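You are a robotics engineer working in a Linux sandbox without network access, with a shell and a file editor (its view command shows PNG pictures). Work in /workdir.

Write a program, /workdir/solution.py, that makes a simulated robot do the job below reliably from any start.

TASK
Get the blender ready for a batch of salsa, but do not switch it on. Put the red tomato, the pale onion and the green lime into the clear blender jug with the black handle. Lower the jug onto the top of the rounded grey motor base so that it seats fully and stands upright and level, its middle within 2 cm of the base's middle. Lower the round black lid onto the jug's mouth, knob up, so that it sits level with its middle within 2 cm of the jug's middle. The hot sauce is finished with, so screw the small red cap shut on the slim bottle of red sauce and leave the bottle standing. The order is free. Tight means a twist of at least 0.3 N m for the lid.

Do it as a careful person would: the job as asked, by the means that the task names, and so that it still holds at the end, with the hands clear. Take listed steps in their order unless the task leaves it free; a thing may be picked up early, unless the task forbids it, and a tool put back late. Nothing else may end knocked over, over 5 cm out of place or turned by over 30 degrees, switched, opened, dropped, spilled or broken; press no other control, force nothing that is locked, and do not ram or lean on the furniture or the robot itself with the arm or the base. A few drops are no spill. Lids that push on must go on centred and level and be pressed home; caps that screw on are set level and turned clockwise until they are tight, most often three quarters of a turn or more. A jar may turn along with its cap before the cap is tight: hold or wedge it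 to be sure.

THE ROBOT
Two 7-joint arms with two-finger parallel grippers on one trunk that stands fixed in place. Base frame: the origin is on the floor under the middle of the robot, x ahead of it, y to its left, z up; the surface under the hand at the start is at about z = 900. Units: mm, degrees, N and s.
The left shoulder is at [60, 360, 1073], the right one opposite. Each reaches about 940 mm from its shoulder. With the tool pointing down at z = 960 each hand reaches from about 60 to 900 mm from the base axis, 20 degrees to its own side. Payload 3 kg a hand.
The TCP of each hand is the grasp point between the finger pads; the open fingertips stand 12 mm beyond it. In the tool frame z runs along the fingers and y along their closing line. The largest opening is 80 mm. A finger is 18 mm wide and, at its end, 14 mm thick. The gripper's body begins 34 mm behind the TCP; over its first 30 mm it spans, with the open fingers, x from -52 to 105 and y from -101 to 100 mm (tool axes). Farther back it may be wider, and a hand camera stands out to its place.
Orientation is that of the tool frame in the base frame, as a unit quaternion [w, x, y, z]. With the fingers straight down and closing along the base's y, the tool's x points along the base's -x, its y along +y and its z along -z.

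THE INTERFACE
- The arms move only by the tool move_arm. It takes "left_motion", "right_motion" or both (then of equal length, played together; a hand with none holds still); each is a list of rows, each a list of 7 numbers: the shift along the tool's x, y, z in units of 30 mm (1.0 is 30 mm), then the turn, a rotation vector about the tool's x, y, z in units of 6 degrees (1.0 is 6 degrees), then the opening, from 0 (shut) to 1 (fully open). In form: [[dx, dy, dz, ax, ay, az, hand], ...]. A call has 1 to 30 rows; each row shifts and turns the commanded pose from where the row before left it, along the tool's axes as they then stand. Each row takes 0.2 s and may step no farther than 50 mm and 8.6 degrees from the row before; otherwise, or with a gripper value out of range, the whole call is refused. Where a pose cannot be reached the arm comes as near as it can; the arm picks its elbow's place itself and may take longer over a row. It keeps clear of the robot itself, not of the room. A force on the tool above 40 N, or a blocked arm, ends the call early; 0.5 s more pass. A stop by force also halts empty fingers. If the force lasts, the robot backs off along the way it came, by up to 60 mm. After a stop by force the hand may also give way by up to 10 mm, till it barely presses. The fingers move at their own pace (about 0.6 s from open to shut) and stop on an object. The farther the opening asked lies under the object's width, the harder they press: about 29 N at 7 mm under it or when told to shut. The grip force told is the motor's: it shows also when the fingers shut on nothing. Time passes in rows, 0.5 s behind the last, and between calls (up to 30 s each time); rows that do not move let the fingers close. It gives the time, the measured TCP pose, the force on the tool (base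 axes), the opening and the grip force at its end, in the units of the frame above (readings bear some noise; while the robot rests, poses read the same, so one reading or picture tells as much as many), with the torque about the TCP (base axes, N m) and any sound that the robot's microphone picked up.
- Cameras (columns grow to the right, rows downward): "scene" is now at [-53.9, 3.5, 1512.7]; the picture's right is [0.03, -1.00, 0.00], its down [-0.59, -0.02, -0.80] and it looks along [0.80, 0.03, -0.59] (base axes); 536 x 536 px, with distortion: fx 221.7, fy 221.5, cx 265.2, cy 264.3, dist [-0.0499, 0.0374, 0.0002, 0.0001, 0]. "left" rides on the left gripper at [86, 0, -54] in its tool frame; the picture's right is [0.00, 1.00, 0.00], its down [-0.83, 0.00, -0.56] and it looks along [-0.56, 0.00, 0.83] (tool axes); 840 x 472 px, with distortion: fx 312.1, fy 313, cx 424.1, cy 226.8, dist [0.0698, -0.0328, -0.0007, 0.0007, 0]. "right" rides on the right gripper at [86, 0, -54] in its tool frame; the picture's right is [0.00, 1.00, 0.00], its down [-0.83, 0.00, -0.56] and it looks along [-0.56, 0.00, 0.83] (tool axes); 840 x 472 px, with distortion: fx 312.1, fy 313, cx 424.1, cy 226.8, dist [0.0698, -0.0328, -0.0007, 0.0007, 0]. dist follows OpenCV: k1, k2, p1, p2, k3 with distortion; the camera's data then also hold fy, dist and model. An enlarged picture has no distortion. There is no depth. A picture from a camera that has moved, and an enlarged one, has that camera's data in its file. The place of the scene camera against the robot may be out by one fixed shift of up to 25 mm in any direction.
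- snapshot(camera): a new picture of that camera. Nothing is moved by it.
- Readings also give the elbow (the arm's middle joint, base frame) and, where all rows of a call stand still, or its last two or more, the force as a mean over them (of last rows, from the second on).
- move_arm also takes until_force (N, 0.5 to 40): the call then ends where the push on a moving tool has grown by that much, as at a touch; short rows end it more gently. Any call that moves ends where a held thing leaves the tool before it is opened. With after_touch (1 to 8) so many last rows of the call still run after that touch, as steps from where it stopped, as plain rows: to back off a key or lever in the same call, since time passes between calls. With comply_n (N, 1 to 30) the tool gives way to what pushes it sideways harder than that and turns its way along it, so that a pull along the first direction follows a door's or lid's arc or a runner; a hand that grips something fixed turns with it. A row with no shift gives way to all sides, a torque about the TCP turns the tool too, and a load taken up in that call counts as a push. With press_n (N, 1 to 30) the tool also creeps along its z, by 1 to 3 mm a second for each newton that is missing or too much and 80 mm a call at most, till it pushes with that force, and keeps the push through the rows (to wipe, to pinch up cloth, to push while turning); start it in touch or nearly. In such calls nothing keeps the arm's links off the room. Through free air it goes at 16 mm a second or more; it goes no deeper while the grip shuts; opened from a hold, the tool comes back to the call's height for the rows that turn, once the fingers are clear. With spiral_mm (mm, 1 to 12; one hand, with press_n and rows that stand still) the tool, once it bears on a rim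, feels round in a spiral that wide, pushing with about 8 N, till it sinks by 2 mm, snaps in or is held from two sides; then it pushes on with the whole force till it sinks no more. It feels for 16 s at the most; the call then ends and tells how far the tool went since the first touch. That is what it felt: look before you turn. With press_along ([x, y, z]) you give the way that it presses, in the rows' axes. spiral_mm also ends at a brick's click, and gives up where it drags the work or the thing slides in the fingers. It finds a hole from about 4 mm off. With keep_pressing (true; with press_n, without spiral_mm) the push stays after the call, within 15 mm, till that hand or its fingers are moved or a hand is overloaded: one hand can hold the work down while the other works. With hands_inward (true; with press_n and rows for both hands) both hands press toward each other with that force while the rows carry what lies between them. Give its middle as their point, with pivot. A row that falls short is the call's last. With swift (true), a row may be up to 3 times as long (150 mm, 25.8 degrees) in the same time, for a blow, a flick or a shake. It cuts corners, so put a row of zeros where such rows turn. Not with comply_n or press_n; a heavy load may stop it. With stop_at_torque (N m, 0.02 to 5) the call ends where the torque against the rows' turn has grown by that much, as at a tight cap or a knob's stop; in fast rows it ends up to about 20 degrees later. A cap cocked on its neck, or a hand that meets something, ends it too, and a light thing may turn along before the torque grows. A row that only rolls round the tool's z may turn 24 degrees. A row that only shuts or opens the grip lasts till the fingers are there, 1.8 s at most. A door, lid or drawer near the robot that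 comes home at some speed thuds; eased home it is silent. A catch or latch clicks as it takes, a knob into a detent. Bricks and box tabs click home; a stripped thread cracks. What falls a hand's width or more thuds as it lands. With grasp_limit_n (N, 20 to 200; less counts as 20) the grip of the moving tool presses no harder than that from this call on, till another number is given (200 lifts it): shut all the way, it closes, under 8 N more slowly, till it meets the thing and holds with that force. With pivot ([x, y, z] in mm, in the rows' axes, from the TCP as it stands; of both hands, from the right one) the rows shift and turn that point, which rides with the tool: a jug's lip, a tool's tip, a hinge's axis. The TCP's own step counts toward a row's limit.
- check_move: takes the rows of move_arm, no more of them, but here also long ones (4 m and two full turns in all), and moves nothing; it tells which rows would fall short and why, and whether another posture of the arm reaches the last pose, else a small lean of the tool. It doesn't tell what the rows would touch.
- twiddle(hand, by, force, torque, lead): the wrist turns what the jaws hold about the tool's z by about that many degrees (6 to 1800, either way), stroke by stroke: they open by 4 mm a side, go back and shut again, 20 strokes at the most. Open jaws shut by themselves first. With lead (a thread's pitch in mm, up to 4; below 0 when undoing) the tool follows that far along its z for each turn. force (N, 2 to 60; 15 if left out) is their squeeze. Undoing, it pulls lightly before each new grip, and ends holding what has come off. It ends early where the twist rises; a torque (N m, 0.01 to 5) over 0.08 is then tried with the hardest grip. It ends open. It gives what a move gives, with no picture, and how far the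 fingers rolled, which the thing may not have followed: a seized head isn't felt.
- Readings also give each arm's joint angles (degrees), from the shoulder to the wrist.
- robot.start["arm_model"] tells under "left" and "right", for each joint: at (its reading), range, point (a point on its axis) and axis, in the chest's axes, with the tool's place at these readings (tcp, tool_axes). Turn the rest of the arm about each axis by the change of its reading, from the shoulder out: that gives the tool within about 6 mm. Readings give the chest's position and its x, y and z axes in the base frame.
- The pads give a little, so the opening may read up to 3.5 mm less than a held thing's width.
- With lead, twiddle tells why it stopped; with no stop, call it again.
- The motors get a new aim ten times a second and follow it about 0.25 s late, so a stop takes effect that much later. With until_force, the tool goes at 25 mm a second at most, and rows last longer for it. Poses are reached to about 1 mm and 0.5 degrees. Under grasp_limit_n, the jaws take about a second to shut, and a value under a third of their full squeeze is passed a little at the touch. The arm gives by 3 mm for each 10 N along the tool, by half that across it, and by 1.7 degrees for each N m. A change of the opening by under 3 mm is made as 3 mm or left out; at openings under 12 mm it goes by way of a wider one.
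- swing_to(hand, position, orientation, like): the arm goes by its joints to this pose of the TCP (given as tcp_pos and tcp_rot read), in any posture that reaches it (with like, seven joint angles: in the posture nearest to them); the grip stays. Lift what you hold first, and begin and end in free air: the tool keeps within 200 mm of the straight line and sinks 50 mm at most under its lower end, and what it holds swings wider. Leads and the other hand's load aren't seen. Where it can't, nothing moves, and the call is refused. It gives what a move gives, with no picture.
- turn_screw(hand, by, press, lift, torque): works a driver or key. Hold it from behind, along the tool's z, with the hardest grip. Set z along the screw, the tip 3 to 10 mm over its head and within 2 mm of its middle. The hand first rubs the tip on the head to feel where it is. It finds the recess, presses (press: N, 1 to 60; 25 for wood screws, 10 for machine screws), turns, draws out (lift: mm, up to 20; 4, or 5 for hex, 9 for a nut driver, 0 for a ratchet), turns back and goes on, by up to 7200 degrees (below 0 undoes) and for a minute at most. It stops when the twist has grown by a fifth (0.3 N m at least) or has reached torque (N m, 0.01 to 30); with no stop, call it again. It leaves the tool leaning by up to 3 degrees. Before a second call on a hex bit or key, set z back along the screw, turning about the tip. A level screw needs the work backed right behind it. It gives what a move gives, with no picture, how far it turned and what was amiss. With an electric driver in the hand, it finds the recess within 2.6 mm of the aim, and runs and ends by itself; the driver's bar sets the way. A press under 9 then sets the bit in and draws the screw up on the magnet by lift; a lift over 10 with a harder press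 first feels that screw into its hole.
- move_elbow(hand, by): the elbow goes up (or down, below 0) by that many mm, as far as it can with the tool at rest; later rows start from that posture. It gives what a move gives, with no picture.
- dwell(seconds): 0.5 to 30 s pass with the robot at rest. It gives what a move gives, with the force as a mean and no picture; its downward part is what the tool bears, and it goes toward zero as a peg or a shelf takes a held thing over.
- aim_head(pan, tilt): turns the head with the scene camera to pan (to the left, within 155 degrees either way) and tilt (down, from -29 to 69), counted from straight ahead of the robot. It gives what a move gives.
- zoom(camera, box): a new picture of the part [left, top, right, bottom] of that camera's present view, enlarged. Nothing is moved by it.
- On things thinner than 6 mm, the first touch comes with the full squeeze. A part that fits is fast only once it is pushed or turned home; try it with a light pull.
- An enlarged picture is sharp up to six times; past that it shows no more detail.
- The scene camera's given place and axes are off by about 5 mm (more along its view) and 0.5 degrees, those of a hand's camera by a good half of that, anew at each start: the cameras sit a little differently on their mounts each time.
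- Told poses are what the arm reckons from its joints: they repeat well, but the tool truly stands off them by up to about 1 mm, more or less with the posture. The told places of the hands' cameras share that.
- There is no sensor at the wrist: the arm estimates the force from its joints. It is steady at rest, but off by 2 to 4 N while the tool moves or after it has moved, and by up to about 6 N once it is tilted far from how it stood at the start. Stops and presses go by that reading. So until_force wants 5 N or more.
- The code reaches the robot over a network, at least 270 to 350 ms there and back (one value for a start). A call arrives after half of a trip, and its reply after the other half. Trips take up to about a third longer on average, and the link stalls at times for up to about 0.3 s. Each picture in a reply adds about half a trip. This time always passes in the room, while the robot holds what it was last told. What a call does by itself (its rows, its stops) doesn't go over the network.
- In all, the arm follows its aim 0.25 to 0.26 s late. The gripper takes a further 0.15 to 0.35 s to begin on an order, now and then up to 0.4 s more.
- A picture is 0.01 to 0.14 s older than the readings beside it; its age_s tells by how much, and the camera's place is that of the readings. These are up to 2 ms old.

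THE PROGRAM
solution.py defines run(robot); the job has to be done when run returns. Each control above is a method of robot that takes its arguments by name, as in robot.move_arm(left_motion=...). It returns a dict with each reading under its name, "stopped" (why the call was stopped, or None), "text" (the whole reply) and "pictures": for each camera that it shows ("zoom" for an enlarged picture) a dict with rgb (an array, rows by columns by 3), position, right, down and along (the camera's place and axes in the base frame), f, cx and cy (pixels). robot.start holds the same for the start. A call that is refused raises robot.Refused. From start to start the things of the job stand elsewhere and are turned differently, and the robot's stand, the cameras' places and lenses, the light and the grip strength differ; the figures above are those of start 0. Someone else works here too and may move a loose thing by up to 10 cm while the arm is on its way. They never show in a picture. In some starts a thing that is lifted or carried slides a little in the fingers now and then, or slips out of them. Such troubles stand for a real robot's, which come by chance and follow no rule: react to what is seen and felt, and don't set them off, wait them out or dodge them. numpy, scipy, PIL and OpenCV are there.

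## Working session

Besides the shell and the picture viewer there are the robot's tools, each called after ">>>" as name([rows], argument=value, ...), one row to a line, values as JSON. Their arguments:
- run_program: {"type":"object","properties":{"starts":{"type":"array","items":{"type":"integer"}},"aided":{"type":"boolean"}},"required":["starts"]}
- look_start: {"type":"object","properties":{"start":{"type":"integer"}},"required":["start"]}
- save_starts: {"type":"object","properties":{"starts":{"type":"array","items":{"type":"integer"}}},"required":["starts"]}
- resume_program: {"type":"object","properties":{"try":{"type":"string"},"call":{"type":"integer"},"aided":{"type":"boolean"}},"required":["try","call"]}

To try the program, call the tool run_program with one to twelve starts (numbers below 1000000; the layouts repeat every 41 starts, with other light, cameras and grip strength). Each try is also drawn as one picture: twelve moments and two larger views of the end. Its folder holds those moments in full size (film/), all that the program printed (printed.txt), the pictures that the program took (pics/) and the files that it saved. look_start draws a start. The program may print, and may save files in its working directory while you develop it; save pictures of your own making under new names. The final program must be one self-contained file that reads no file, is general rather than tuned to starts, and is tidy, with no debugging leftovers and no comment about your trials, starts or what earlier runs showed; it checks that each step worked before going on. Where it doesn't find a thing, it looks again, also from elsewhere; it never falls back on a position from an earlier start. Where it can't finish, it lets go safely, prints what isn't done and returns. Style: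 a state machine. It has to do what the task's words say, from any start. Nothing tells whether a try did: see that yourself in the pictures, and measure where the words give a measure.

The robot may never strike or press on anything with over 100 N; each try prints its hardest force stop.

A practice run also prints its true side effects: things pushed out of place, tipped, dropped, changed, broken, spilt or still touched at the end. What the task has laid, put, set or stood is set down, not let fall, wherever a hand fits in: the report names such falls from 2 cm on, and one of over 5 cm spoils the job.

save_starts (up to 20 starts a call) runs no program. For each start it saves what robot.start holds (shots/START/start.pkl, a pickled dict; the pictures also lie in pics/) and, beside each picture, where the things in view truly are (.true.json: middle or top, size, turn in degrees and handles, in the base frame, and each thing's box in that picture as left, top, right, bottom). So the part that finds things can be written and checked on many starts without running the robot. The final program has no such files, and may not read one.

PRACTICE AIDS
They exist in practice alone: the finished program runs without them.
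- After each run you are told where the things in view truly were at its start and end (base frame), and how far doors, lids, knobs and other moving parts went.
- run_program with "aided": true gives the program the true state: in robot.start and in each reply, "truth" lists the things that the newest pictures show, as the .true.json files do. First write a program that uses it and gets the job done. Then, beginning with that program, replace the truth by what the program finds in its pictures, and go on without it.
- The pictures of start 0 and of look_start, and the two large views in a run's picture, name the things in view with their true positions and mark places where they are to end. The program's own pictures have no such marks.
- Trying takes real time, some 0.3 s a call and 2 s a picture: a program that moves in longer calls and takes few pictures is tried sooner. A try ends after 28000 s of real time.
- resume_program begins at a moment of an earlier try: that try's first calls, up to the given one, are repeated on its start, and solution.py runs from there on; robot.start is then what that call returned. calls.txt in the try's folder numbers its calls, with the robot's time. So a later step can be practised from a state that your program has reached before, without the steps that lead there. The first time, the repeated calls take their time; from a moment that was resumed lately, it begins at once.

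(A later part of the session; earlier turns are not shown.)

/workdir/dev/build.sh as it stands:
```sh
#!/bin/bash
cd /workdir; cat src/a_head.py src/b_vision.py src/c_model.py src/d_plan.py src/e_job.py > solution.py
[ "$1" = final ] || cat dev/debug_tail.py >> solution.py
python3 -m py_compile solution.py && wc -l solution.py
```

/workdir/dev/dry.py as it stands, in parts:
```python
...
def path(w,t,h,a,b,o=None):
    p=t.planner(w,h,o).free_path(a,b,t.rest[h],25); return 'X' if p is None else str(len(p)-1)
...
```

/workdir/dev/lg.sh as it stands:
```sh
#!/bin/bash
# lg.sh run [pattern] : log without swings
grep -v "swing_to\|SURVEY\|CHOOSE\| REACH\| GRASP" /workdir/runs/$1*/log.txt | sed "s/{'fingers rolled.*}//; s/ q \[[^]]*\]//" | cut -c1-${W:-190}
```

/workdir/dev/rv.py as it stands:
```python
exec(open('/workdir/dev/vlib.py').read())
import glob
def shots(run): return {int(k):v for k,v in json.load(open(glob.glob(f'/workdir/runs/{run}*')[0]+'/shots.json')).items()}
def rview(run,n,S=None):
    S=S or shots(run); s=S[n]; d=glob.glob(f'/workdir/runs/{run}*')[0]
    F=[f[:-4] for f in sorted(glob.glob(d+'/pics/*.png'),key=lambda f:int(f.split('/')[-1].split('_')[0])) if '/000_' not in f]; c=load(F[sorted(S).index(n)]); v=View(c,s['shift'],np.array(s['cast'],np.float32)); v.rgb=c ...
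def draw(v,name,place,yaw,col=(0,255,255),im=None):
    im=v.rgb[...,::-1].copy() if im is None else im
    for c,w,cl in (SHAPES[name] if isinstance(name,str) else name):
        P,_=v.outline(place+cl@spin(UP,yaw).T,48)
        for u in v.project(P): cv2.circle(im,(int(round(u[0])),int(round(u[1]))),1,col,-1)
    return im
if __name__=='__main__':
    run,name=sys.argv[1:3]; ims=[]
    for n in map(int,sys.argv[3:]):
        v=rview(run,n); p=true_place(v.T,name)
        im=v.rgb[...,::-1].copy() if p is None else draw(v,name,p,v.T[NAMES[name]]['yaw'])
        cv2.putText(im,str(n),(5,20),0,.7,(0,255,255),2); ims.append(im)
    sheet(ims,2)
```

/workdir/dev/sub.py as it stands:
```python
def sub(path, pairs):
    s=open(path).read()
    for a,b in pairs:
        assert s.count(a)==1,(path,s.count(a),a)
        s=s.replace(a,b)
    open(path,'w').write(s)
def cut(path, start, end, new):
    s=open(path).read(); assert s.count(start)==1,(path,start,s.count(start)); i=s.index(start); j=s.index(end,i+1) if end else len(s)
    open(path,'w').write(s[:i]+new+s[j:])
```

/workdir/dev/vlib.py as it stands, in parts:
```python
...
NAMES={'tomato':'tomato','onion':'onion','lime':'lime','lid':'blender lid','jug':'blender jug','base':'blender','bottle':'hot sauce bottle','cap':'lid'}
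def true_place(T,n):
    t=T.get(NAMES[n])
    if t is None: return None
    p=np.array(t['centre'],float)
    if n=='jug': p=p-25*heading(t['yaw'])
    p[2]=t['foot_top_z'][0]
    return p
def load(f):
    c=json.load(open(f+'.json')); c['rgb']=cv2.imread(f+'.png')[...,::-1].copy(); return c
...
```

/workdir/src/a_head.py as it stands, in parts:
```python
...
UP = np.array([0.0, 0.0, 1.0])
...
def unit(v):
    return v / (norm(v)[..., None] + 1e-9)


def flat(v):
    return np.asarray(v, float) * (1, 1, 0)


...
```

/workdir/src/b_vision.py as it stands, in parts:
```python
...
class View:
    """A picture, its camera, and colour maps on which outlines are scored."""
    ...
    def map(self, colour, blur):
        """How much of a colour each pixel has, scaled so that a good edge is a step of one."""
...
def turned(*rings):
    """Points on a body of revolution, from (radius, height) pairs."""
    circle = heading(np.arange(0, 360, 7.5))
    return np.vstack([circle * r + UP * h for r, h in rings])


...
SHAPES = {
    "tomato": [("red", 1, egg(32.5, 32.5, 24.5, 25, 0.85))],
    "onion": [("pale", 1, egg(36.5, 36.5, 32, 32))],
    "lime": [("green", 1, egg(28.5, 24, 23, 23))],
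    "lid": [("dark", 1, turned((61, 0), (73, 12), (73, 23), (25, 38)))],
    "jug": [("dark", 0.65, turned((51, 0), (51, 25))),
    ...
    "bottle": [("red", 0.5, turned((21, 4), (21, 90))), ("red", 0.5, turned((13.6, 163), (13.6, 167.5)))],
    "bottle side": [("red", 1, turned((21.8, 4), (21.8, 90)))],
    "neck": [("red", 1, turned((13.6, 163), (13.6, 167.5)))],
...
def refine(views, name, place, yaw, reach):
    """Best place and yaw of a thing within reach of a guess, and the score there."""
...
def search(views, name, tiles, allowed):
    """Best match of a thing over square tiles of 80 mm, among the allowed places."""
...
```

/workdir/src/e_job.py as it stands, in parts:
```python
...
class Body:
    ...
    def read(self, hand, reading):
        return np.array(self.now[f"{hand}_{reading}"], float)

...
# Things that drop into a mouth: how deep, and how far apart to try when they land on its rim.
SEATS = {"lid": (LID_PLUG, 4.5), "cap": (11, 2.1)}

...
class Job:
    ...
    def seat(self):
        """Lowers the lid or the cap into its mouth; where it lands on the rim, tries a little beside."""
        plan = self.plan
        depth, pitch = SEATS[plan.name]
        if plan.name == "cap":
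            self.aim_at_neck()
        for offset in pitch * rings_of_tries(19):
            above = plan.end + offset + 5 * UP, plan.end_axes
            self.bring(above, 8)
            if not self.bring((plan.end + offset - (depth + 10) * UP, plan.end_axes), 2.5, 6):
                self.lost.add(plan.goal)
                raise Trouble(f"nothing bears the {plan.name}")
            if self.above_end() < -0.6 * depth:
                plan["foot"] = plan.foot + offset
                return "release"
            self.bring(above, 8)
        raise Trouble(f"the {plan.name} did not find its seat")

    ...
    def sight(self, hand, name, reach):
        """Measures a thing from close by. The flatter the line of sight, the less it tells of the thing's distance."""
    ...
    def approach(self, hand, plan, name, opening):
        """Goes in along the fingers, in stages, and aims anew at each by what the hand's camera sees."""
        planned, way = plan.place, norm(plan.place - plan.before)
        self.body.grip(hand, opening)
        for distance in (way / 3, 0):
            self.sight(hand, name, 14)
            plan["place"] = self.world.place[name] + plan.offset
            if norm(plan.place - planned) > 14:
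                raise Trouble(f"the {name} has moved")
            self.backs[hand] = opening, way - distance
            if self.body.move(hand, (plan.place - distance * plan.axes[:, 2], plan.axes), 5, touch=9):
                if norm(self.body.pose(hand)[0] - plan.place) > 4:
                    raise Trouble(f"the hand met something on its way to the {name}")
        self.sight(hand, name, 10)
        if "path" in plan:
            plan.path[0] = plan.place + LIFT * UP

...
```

```bash
cd /workdir; W=150 dev/lg.sh 038_start13 | awk '/PLAN .* cap ->/{p=1} p' | grep -v "stopped in row [45]" | awk '/SEAT/{n=0} {n++} /SEE|PLAN|TROUBLE|RELEASE|GRASP/||/stopped/' | head -30 | sed 's/moved \[[^]]*\]//' | cut -c1-140; grep -A3 "^2[2-6][0-9].*SEE neck" runs/038_start13/log.txt | cut -c1-200; python3 - <<'EOF'
import json
S=json.load(open('/workdir/runs/038_start13/shots.json'))
for k in S:
    if 150<int(k)<260 and 'lid' in S[k]['truth']: t=S[k]['truth']; print(k,t['lid']['centre'],t['lid']['yaw'],t['lid']['tilt'],t['lid']['size'],t.get('hot sauce bottle',{}).get('centre'),t.get('hot sauce bottle',{}).get('yaw'),S[k]['pos'],S[k]['rot'])
EOF
```

```text
149  316.7 PLAN jug cap -> bottle right cost 26 lean 0.0 place [ 749.2 -249.2  915.5] end [ 504.6 -226.8 1098.5] cpu 2
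153  325.6   SEE cap top 0.86 at [ 750.5 -250.7  900. ]  err [ 0.5 -0.7  0. ] tilt 0
155  329.5   SEE cap top 0.86 at [ 750.5 -250.2  900. ]  err [ 0.5 -0.2  0. ] tilt 0
157  332.3   SEE cap top 0.85 at [ 750.3 -250.8  900. ]  err [ 0.3 -0.8  0. ] tilt 0
160  336.2   SEE slide cap 0.86 drop -0.5 belief err [ 0.5  0.1 -0.7] tilt 0
162  339.7   SEE slide cap 0.88 drop -1.0 belief err [-0.3 -0.3 -0.7] tilt 0
164  342.7   SEE slide cap 0.88 drop -0.5 belief err [-0.3  0.1 -0.4] tilt 0
165  342.7   SEE neck 0.61 at [ 503.3 -227.4  900. ]  err [ 0.3 -0.4  0. ] tilt 0
222  418.9 TROUBLE seat the cap did not find its seat
226  428.2     move_arm right [ 750.7 -250.2  915.5] op 26.7 gf 34.8 F [ 0.2 -0.4  0.5]  stopped in row 8 (right hand): the force on the too
233  437.6 PLAN jug cap -> bottle right cost 25 lean -12.0 place [ 749.5 -250.9  917.1] end [ 503.3 -227.4 1100.1] cpu 2
237  447.8   SEE cap top 0.85 at [ 751.1 -250.4  900. ]  err [ 0.1 -0.4  0. ] tilt 0
239  452.0   SEE cap top 0.85 at [ 750.8 -250.4  900. ]  err [-0.2 -0.4  0. ] tilt 0
241  454.6   SEE cap top 0.81 at [ 750.8 -250.1  900. ]  err [-0.2 -0.1  0. ] tilt 0
244  458.6   SEE slide cap 0.84 drop -0.5 belief err [-0.5 -0.8 -0.3] tilt 0
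246  462.3   SEE slide cap 0.86 drop -1.5 belief err [-0.1 -0.4 -1.1] tilt 0
248  465.2   SEE slide cap 0.87 drop -1.5 belief err [-0.4 -0.3 -1.5] tilt 0
249  465.2   SEE neck 0.60 at [ 504.  -226.8  900. ]  err [1.  0.2 0. ] tilt 0
251  470.9     move_arm right [ 503.8 -226.7 1087.9] op 26.9 gf 34.9 F [-0.7 -0.8  1. ]  stopped in row 10 (right hand): the force on the to
251  470.9 RELEASE
254  474.6   SEE cap top 0.87 at [ 503.6 -227.1 1072. ]  err [-0.4 -1.1  1. ] tilt 0
258  479.2 PLAN jug bottle -> held left cost 7 lean None place [ 503.3 -221.8  987. ] end None cpu 1
264  491.1   SEE bottle side 0.49 at [ 504.5 -221.9  900. ]  err [0.5 4.1 0. ] tilt 0
266  494.9   SEE bottle side 0.40 at [ 504.2 -223.3  900. ]  err [0.2 2.7 0. ] tilt 0
268  497.5   SEE bottle side 0.37 at [ 503.8 -223.9  900. ]  err [-0.2  2.1  0. ] tilt 0
272  504.1   SEE cap on 0.84 at [ 504.6 -225.7  900. ]  err [0.6 0.3 0. ] tilt 0
274  506.7   SEE cap on 0.86 at [ 504.6 -225.4  900. ]  err [0.6 0.6 0. ] tilt 0
276  508.9   SEE cap on 0.85 at [ 505.  -225.4  900. ]  err [1.  0.6 0. ] tilt 0
281  541.1   SEE cap on 0.81 at [ 503.1 -222.3  900. ]  err [-0.9  3.7  1. ] tilt 3
292  560.2 PLAN jug bottle -> home right cost 6 lean -12.0 place [ 503.1 -222.3 1069. ] end [ 636.3 -233.4 1069. ] cpu 3
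249  465.2   SEE neck 0.60 at [ 504.  -226.8  900. ] moved [0.7 0.7 0. ] err [1.  0.2 0. ] tilt 0
250  468.0     move_arm right [ 503.7 -226.9 1105.3] op 26.9 gf 35.3 F [-0.4 -0.4  1.9] q [  8 -22   7 139  11  53 -38]    
251  470.9     move_arm right [ 503.8 -226.7 1087.9] op 26.9 gf 34.9 F [-0.7 -0.8  1. ] q [  8 -21   7 141  12  50 -39]  stopped in row 10 (right hand): the force on the tool changed by as much as was
251  470.9 RELEASE
153 [750.0, -250.0, 909.0] -90.0 0 [28.0, 28.0, 18.0] [503.0, -227.0, 991.0] 59.0 [749.1, -248.7, 1005.6] [-0.001, -0.5, 0.866, -0.002]
155 [750.0, -250.0, 909.0] -90.0 0 [28.0, 28.0, 18.0] [503.0, -227.0, 991.0] 59.0 [751.0, -251.2, 945.9] [0.001, -0.5, 0.866, 0.002]
157 [750.0, -250.0, 909.0] -90.0 0 [28.0, 28.0, 18.0] [503.0, -227.0, 991.0] 59.0 [751.1, -250.5, 915.9] [0.002, -0.5, 0.866, 0.002]
160 [750.0, -251.0, 931.0] -90.0 0 [28.0, 28.0, 18.0] [503.0, -227.0, 991.0] 59.0 [750.5, -250.9, 936.8] [0.0, -0.5, 0.866, 0.0]
162 [641.0, -266.0, 1117.0] -91.0 0 [28.0, 28.0, 18.0] [503.0, -227.0, 991.0] 59.0 [640.7, -266.3, 1122.8] [-0.001, -0.5, 0.866, 0.0]
164 [505.0, -227.0, 1116.0] -103.0 0 [28.0, 28.0, 18.0] [503.0, -227.0, 991.0] 59.0 [504.7, -226.9, 1122.1] [0.001, -0.402, 0.916, 0.0]
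165 [505.0, -227.0, 1116.0] -103.0 0 [28.0, 28.0, 18.0] [503.0, -227.0, 991.0] 59.0 [504.7, -226.9, 1122.1] [0.001, -0.402, 0.916, 0.0]
237 [751.0, -250.0, 909.0] -91.0 0 [28.0, 28.0, 18.0] [503.0, -227.0, 991.0] 59.0 [737.2, -265.2, 1005.5] [0.094, -0.42, 0.901, 0.045]
239 [751.0, -250.0, 909.0] -91.0 0 [28.0, 28.0, 18.0] [503.0, -227.0, 991.0] 59.0 [748.0, -255.0, 946.2] [0.094, -0.42, 0.901, 0.045]
241 [751.0, -250.0, 909.0] -91.0 0 [28.0, 28.0, 18.0] [503.0, -227.0, 991.0] 59.0 [750.7, -250.9, 916.5] [0.097, -0.42, 0.901, 0.043]
244 [751.0, -250.0, 931.0] -91.0 0 [28.0, 28.0, 18.0] [503.0, -227.0, 991.0] 59.0 [750.5, -250.8, 938.8] [0.094, -0.42, 0.902, 0.045]
246 [641.0, -268.0, 1117.0] -91.0 0 [28.0, 28.0, 18.0] [503.0, -227.0, 991.0] 59.0 [640.9, -268.4, 1124.0] [0.094, -0.42, 0.902, 0.045]
248 [504.0, -227.0, 1117.0] -94.0 0 [28.0, 28.0, 18.0] [503.0, -227.0, 991.0] 59.0 [503.6, -227.2, 1123.6] [0.096, -0.397, 0.912, 0.04]
249 [504.0, -227.0, 1117.0] -94.0 0 [28.0, 28.0, 18.0] [503.0, -227.0, 991.0] 59.0 [503.6, -227.2, 1123.6] [0.096, -0.397, 0.912, 0.04]
254 [504.0, -226.0, 1080.0] -94.0 0 [28.0, 28.0, 18.0] [504.0, -226.0, 991.0] 59.0 [495.1, -235.9, 1146.3] [0.097, -0.392, 0.914, 0.041]
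257 [504.0, -226.0, 1080.0] -94.0 0 [28.0, 28.0, 18.0] [504.0, -226.0, 991.0] 59.0 [309.9, 330.0, 1399.9] [-0.044, 0.22, 0.974, 0.011]
258 [504.0, -226.0, 1080.0] -94.0 0 [28.0, 28.0, 18.0] [504.0, -226.0, 991.0] 59.0 [310.0, -330.6, 1399.8] [-0.043, -0.223, 0.974, -0.008]
```

```bash
cd /workdir; sed -i 's/"cap": (11, 2.1)/"cap": (11, 1.5)/; s/rings_of_tries(19)/rings_of_tries(37)/' src/e_job.py; cat > dev/tr.sh <<'EOF'
#!/bin/bash
# context of each trouble
for d in /workdir/runs/$1*; do grep -v "swing_to\|SURVEY\|CHOOSE\| REACH\| GRASP\|CONF" $d/log.txt | sed "s/{'fingers rolled.*}//; s/ q \[[^]]*\]//; s/stopped in row//; s/   */ /g" | grep -B${2:-3} -A${3:-0} TROUBLE | cut -c1-${W:-135} | sed "s/^/${d##*_start}| /"; done
EOF
chmod +x dev/tr.sh; dev/tr.sh 038 3 | grep -v "^13|"; grep -h "SEARCH" runs/038_start10/log.txt runs/038_start15/log.txt runs/038_start7/log.txt | awk '$1>12' | cut -c1-100
```

```text
10| 163 344.2 SEE lime 0.58 at [ 502.9 -149.5 900. ] moved [ 1.6 -0.5 0. ] err [-2.1 -0.5 0. ] tilt 0
10| 164 346.9 move_arm left [ 501.6 -148.5 923.4] op 75.8 gf 0.1 F [ 1.4 -2.1 0.9] 
10| 165 346.9 SEE lime 0.44 at [ 507.3 -158.2 900. ] moved [ 5.4 -9.4 0. ] err [ 2.3 -9.2 0. ] tilt 0
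10| 165 346.9 TROUBLE reach the lime is not where it was expected
15| 153 306.2 PLAN jug bottle -> held left cost 23 lean None place [ 543.8 -285.8 987. ] end None cpu 0
15| 157 316.4 move_arm left [ 497.4 -223.2 1031.8] op 72.0 gf 0.2 F [ 0.5 -0.5 3.5] 
15| 158 316.4 SEE bottle side 0.46 at [ 562.6 -308.2 900. ] moved [ 15.8 -18.4 0. ] err [ 16.6 -17.2 0. ] tilt 0
15| 158 316.4 TROUBLE reach the bottle is not where it was expected
7| 214 462.4 SEE slide lid 0.72 drop -1.0 belief err [1.4 0.6 0.4] tilt 0
7| 215 464.7 move_arm right [ 437.2 233.8 1031.6] op 0.0 gf 32.5 F [ 0.6 0.5 -0.2] 5 (right hand): the held thing left the tool; the comma
7| 216 466.0 move_arm right [ 437.5 233.8 1031.7] op 0.0 gf 33.8 F [0.2 0.6 0.2] 
7| 216 466.0 TROUBLE carry the lid is not in the hand
117  260.1   SEARCH base 1 0.64 [683.  -24.2 900. ] true [ 670. -140.  900.]
124  270.7   SEARCH base 1 0.63 [ 663.2 -180.8  900. ] true [ 670. -140.  900.]
 17   52.1   SEARCH base 1 0.72 [628.5 -77.7 900. ] true [ 701. -106.  900.]
 26   64.7   SEARCH base 1 0.60 [ 791.8 -178.   900. ] true [ 701. -106.  900.]
124  277.9   SEARCH base 1 0.55 [626.2 -22.  900. ] true [644. -57. 900.]
```

```bash
cd /workdir; dev/build.sh >/dev/null; grep -h "SEE bottle side" runs/025_start0/log.txt | head -1 | cut -c1-30; cat > dev/c10.py <<'EOF'
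exec(open('/workdir/dev/rv.py').read().split("if __name__")[0])
import re
ims=[]
n0=int(re.search(r'^ *(\d+).*SEE bottle side',open('/workdir/runs/025_start0/log.txt').read(),re.M).group(1))
for run,n,name,sh in (('038_start15',158,'bottle','bottle side'),('025_start0',n0,'bottle','bottle side'),('038_start13',264,'bottle','bottle side'),('038_start10',165,'lime','lime')):
    v=rview(run,n); p=true_place(v.T,name); yaw=v.T[NAMES[name]]['yaw']
    im=draw(v,sh,p,yaw); f=refine([v],sh,p,yaw,14); im=draw(v,sh,f[0],f[1],(255,0,255),im); print(f[0]-p,f[2],v.origin)
    ims.append(im[:,170:670])
cv2.imwrite('/workdir/v/a.png',np.vstack([np.hstack(ims[:2]),np.hstack(ims[2:])]))
EOF
python3 dev/c10.py
```

```text
185  369.3   SEE bottle side 0
[ 17.4 -18.4   0. ] 0.4684731364250183 [ 445.1 -156.9  985.2]
[ -2.1 -16.1   0. ] 0.5730843544006348 [436.   27.2 984.3]
[0.5 4.1 0. ] 0.4882739186286926 [482.6 -56.1 984.5]
[-1.  -2.1  0. ] 0.4544280171394348 [420.9 -80.7 929.7]
```

View /workdir/v/a.png

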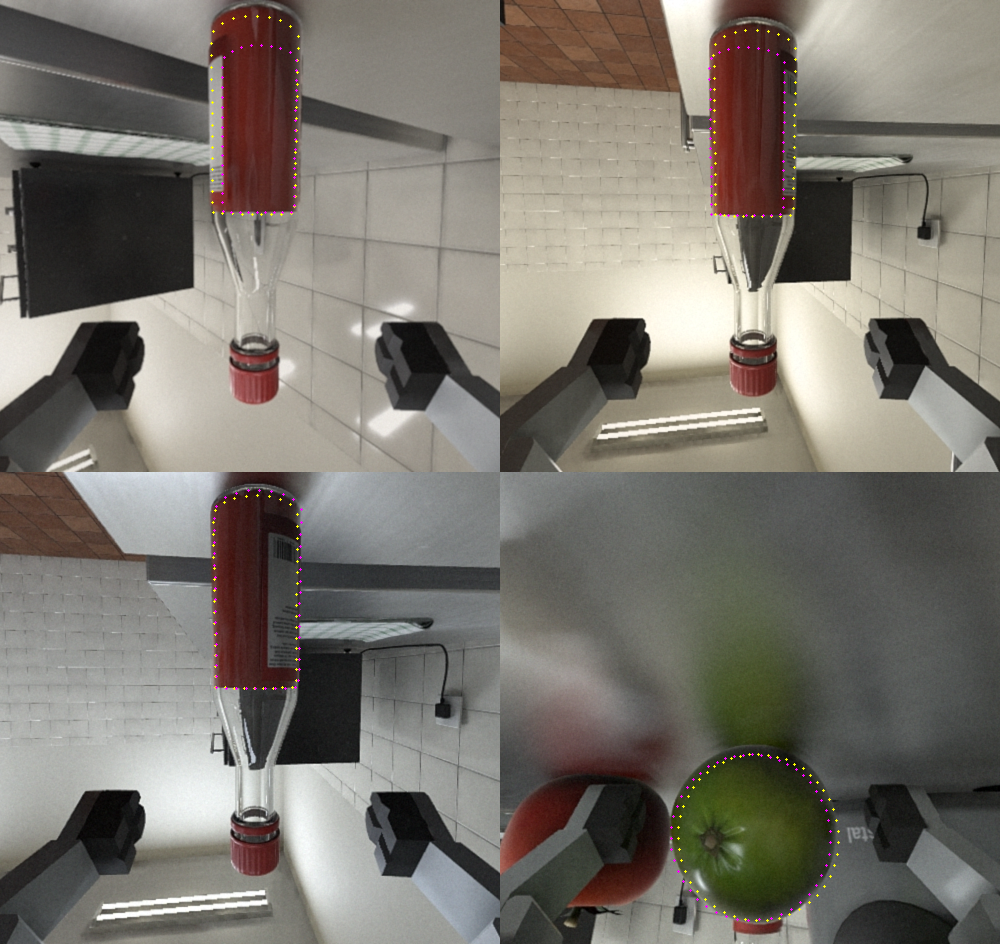

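```bash
cd /workdir; cat > dev/c11.py <<'EOF'
exec(open('/workdir/dev/rv.py').read().split("if __name__")[0])
import re
body=turned((21.8, 4), (21.8, 90)); cap=SHAPES['cap on'][0][2]
rng=np.random.default_rng(0)
for d in sorted(glob.glob('/workdir/runs/038_*')+glob.glob('/workdir/runs/025_*')):
    run=d.split('/')[-1]; S={int(k):v for k,v in json.load(open(d+'/shots.json')).items()}
    out=[]
    for n in map(int,re.findall(r'^ *(\d+).*SEE bottle side',open(d+'/log.txt').read(),re.M)):
        F=[f[:-4] for f in sorted(glob.glob(d+'/pics/*.png'),key=lambda f:int(f.split('/')[-1].split('_')[0])) if '/000_' not in f]
        s=S[n]; v=View(load(F[sorted(S).index(n)]),s['shift'],np.array(s['cast'],np.float32)); p=true_place(s['truth'],'bottle'); a=unit(flat(p-v.origin))
        o=''
        for w in (0,0.35):
            SHAPES['bottle side']=[("red",w,cap),("red",1-w,body)]
            f=refine([v],'bottle side',p+flat(rng.normal(0,1.5,3)),0,14); e=f[0]-p
            o+=' %.2f %3.0f/%4.1f'%(f[2],e@a,e@np.cross(UP,a))
        out.append(o)
    print(run[2:].replace('_start',':'),' |'.join(out))
EOF
python3 dev/c11.py
```

```text
5:0  0.58  16/-4.3 0.42  -3/-0.9 | 0.44   2/-1.1 0.43   0/-0.2 | 0.48   0/-0.7 0.40   0/-0.5 | 0.43   4/-3.5 0.40   3/-3.6
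5:10  0.54  -5/ 0.7 0.50  -3/-0.2 | 0.50  -4/ 0.7 0.43  -4/ 0.3 | 0.45  -3/ 0.4 0.42  -3/ 0.6
5:6  0.60  -2/-0.3 0.55  -1/-0.1 | 0.55  -2/ 0.2 0.48  -2/ 0.2 | 0.48  -1/-0.2 0.44  -2/-0.3
5:7  0.61   1/ 0.2 0.58   1/ 0.0 | 0.60   1/ 0.0 0.52   1/-0.0 | 0.60   2/ 0.2 0.56   2/ 0.3
5:8  0.49  -4/-1.5 0.45  -2/-1.4 | 0.44  -3/-1.7 0.39  -4/-1.3 | 0.35  -2/-1.7 0.32  -2/-1.9
5:9  0.60   2/-1.0 0.55   1/-0.2 | 0.60   1/-0.8 0.55   1/-0.9 | 0.57   1/-1.0 0.53   1/-1.2
8:10  0.58  -5/ 1.9 0.49  -3/ 1.4 | 0.49  -4/ 2.3 0.42  -4/ 1.9 | 0.43  -3/ 1.6 0.40  -3/ 1.5
8:11  0.68  -2/-1.8 0.55  -2/-1.3 | 0.67  -2/-1.2 0.63  -2/-1.2 | 0.59  -2/-0.4 0.55  -2/-0.6
8:12  0.51  -4/-0.7 0.48  -2/-0.6 | 0.52   2/ 1.4 0.42   2/ 1.3 | 0.48  -1/ 0.7 0.43   0/ 0.8
8:13  0.49  -4/ 0.9 0.42  -2/-0.2 | 0.40  -3/ 0.5 0.38  -3/ 0.6 | 0.37  -2/ 0.2 0.34  -2/-0.0
8:14  0.68  -6/-0.5 0.58  -0/-0.6 | 0.65  -5/-0.2 0.60  -5/-0.3 | 0.61  -6/-0.2 0.57  -6/-0.3
8:15  0.46  23/ 3.1 0.32  -5/ 0.0 | 0.44  -6/ 2.3 0.41   1/ 1.4 | 0.44  -3/ 1.4 0.42  -4/ 1.4 | 0.43  -3/ 1.2 0.40  -3/ 1.3
8:16  0.57   2/ 0.4 0.49   0/-0.1 | 0.59   0/ 0.1 0.51  -0/-0.1 | 0.54   1/-0.0 0.50   1/ 0.0
8:7  0.59  -0/ 1.2 0.57  -0/ 1.1 | 0.57   1/ 1.1 0.50   0/ 0.9 | 0.52   0/ 1.3 0.49   1/ 1.3
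```

```bash
cd /workdir; cat > /tmp/e.py <<'EOF'
import sys; sys.path.insert(0,'dev')
from sub import *
sub('src/b_vision.py',[('''"bottle side": [("red", 1, turned((21.8, 4), (21.8, 90)))],''','''"bottle side": [("red", 0.35, turned((13.6, 163), (13.3, 186.5))), ("red", 0.65, turned((21.8, 4), (21.8, 90)))],''')])
sub('src/e_job.py',[('''        self.sight(hand, name, 10)
        if "path"''','''        self.sight(hand, name, 14)
        if "path"''')])
EOF
python3 /tmp/e.py; dev/build.sh; grep -h twiddle runs/038*/log.txt | sed 's/.*\] *\(stopped\)/\1/' | cut -c1-330 | sed 's/.*twiddle//; s/ q \[[^]]*\]//' | cut -c1-260
```

```text
1647 solution.py
 right [ 583.7 -298.4 1084.7] op 42.5 gf 0.0 F [0.2 0.  0.9]  the twist at the wrist rose to the torque asked for {'fingers rolled': 257.0, 'strokes': 4} ['fingers rolled: 257.0', 'strokes: 4']
 right [ 631.9 -121.6 1083.7] op 41.8 gf 0.1 F [0.8 0.9 1.2]  the twist at the wrist rose to the torque asked for {'fingers rolled': 272.0, 'strokes': 4} ['fingers rolled: 272.0', 'strokes: 4']
 right [ 563.7 -213.6 1083.7] op 41.6 gf 0.0 F [ 0.8 -0.4  0.1]  the twist at the wrist rose to the torque asked for {'fingers rolled': 280.0, 'strokes': 4} ['fingers rolled: 280.0', 'strokes: 4']
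 right [ 503.5 -226.3 1084.5] op 41.8 gf 0.2 F [-0.4 -1.4  2.6]  the twist at the wrist rose to the torque asked for {'fingers rolled': 256.0, 'strokes': 4} ['fingers rolled: 256.0', 'strokes: 4']
 right [ 640.6 -279.9 1084. ] op 41.6 gf 0.0 F [1.1 1.1 1.1]  the twist at the wrist rose to the torque asked for {'fingers rolled': 256.0, 'strokes': 5} ['fingers rolled: 256.0', 'strokes: 5']
 right [ 547.6 -289.6 1084.2] op 42.6 gf 0.1 F [-0.5 -1.2  0.8]  the twist at the wrist rose to the torque asked for {'fingers rolled': 254.0, 'strokes': 4} ['fingers rolled: 254.0', 'strokes: 4']
 left [ 465.1 -245.7 1084.7] op 41.8 gf 0.0 F [ 0.3  0.4 -1.6]  the twist at the wrist rose to the torque asked for {'fingers rolled': 256.0, 'strokes': 5} ['fingers rolled: 256.0', 'strokes: 5']
 left [ 555.6 -198.3 1084.3] op 41.8 gf 0.1 F [-0.2 -0.7  0.1]  the twist at the wrist rose to the torque asked for {'fingers rolled': 265.0, 'strokes': 5} ['fingers rolled: 265.0', 'strokes: 5']
```

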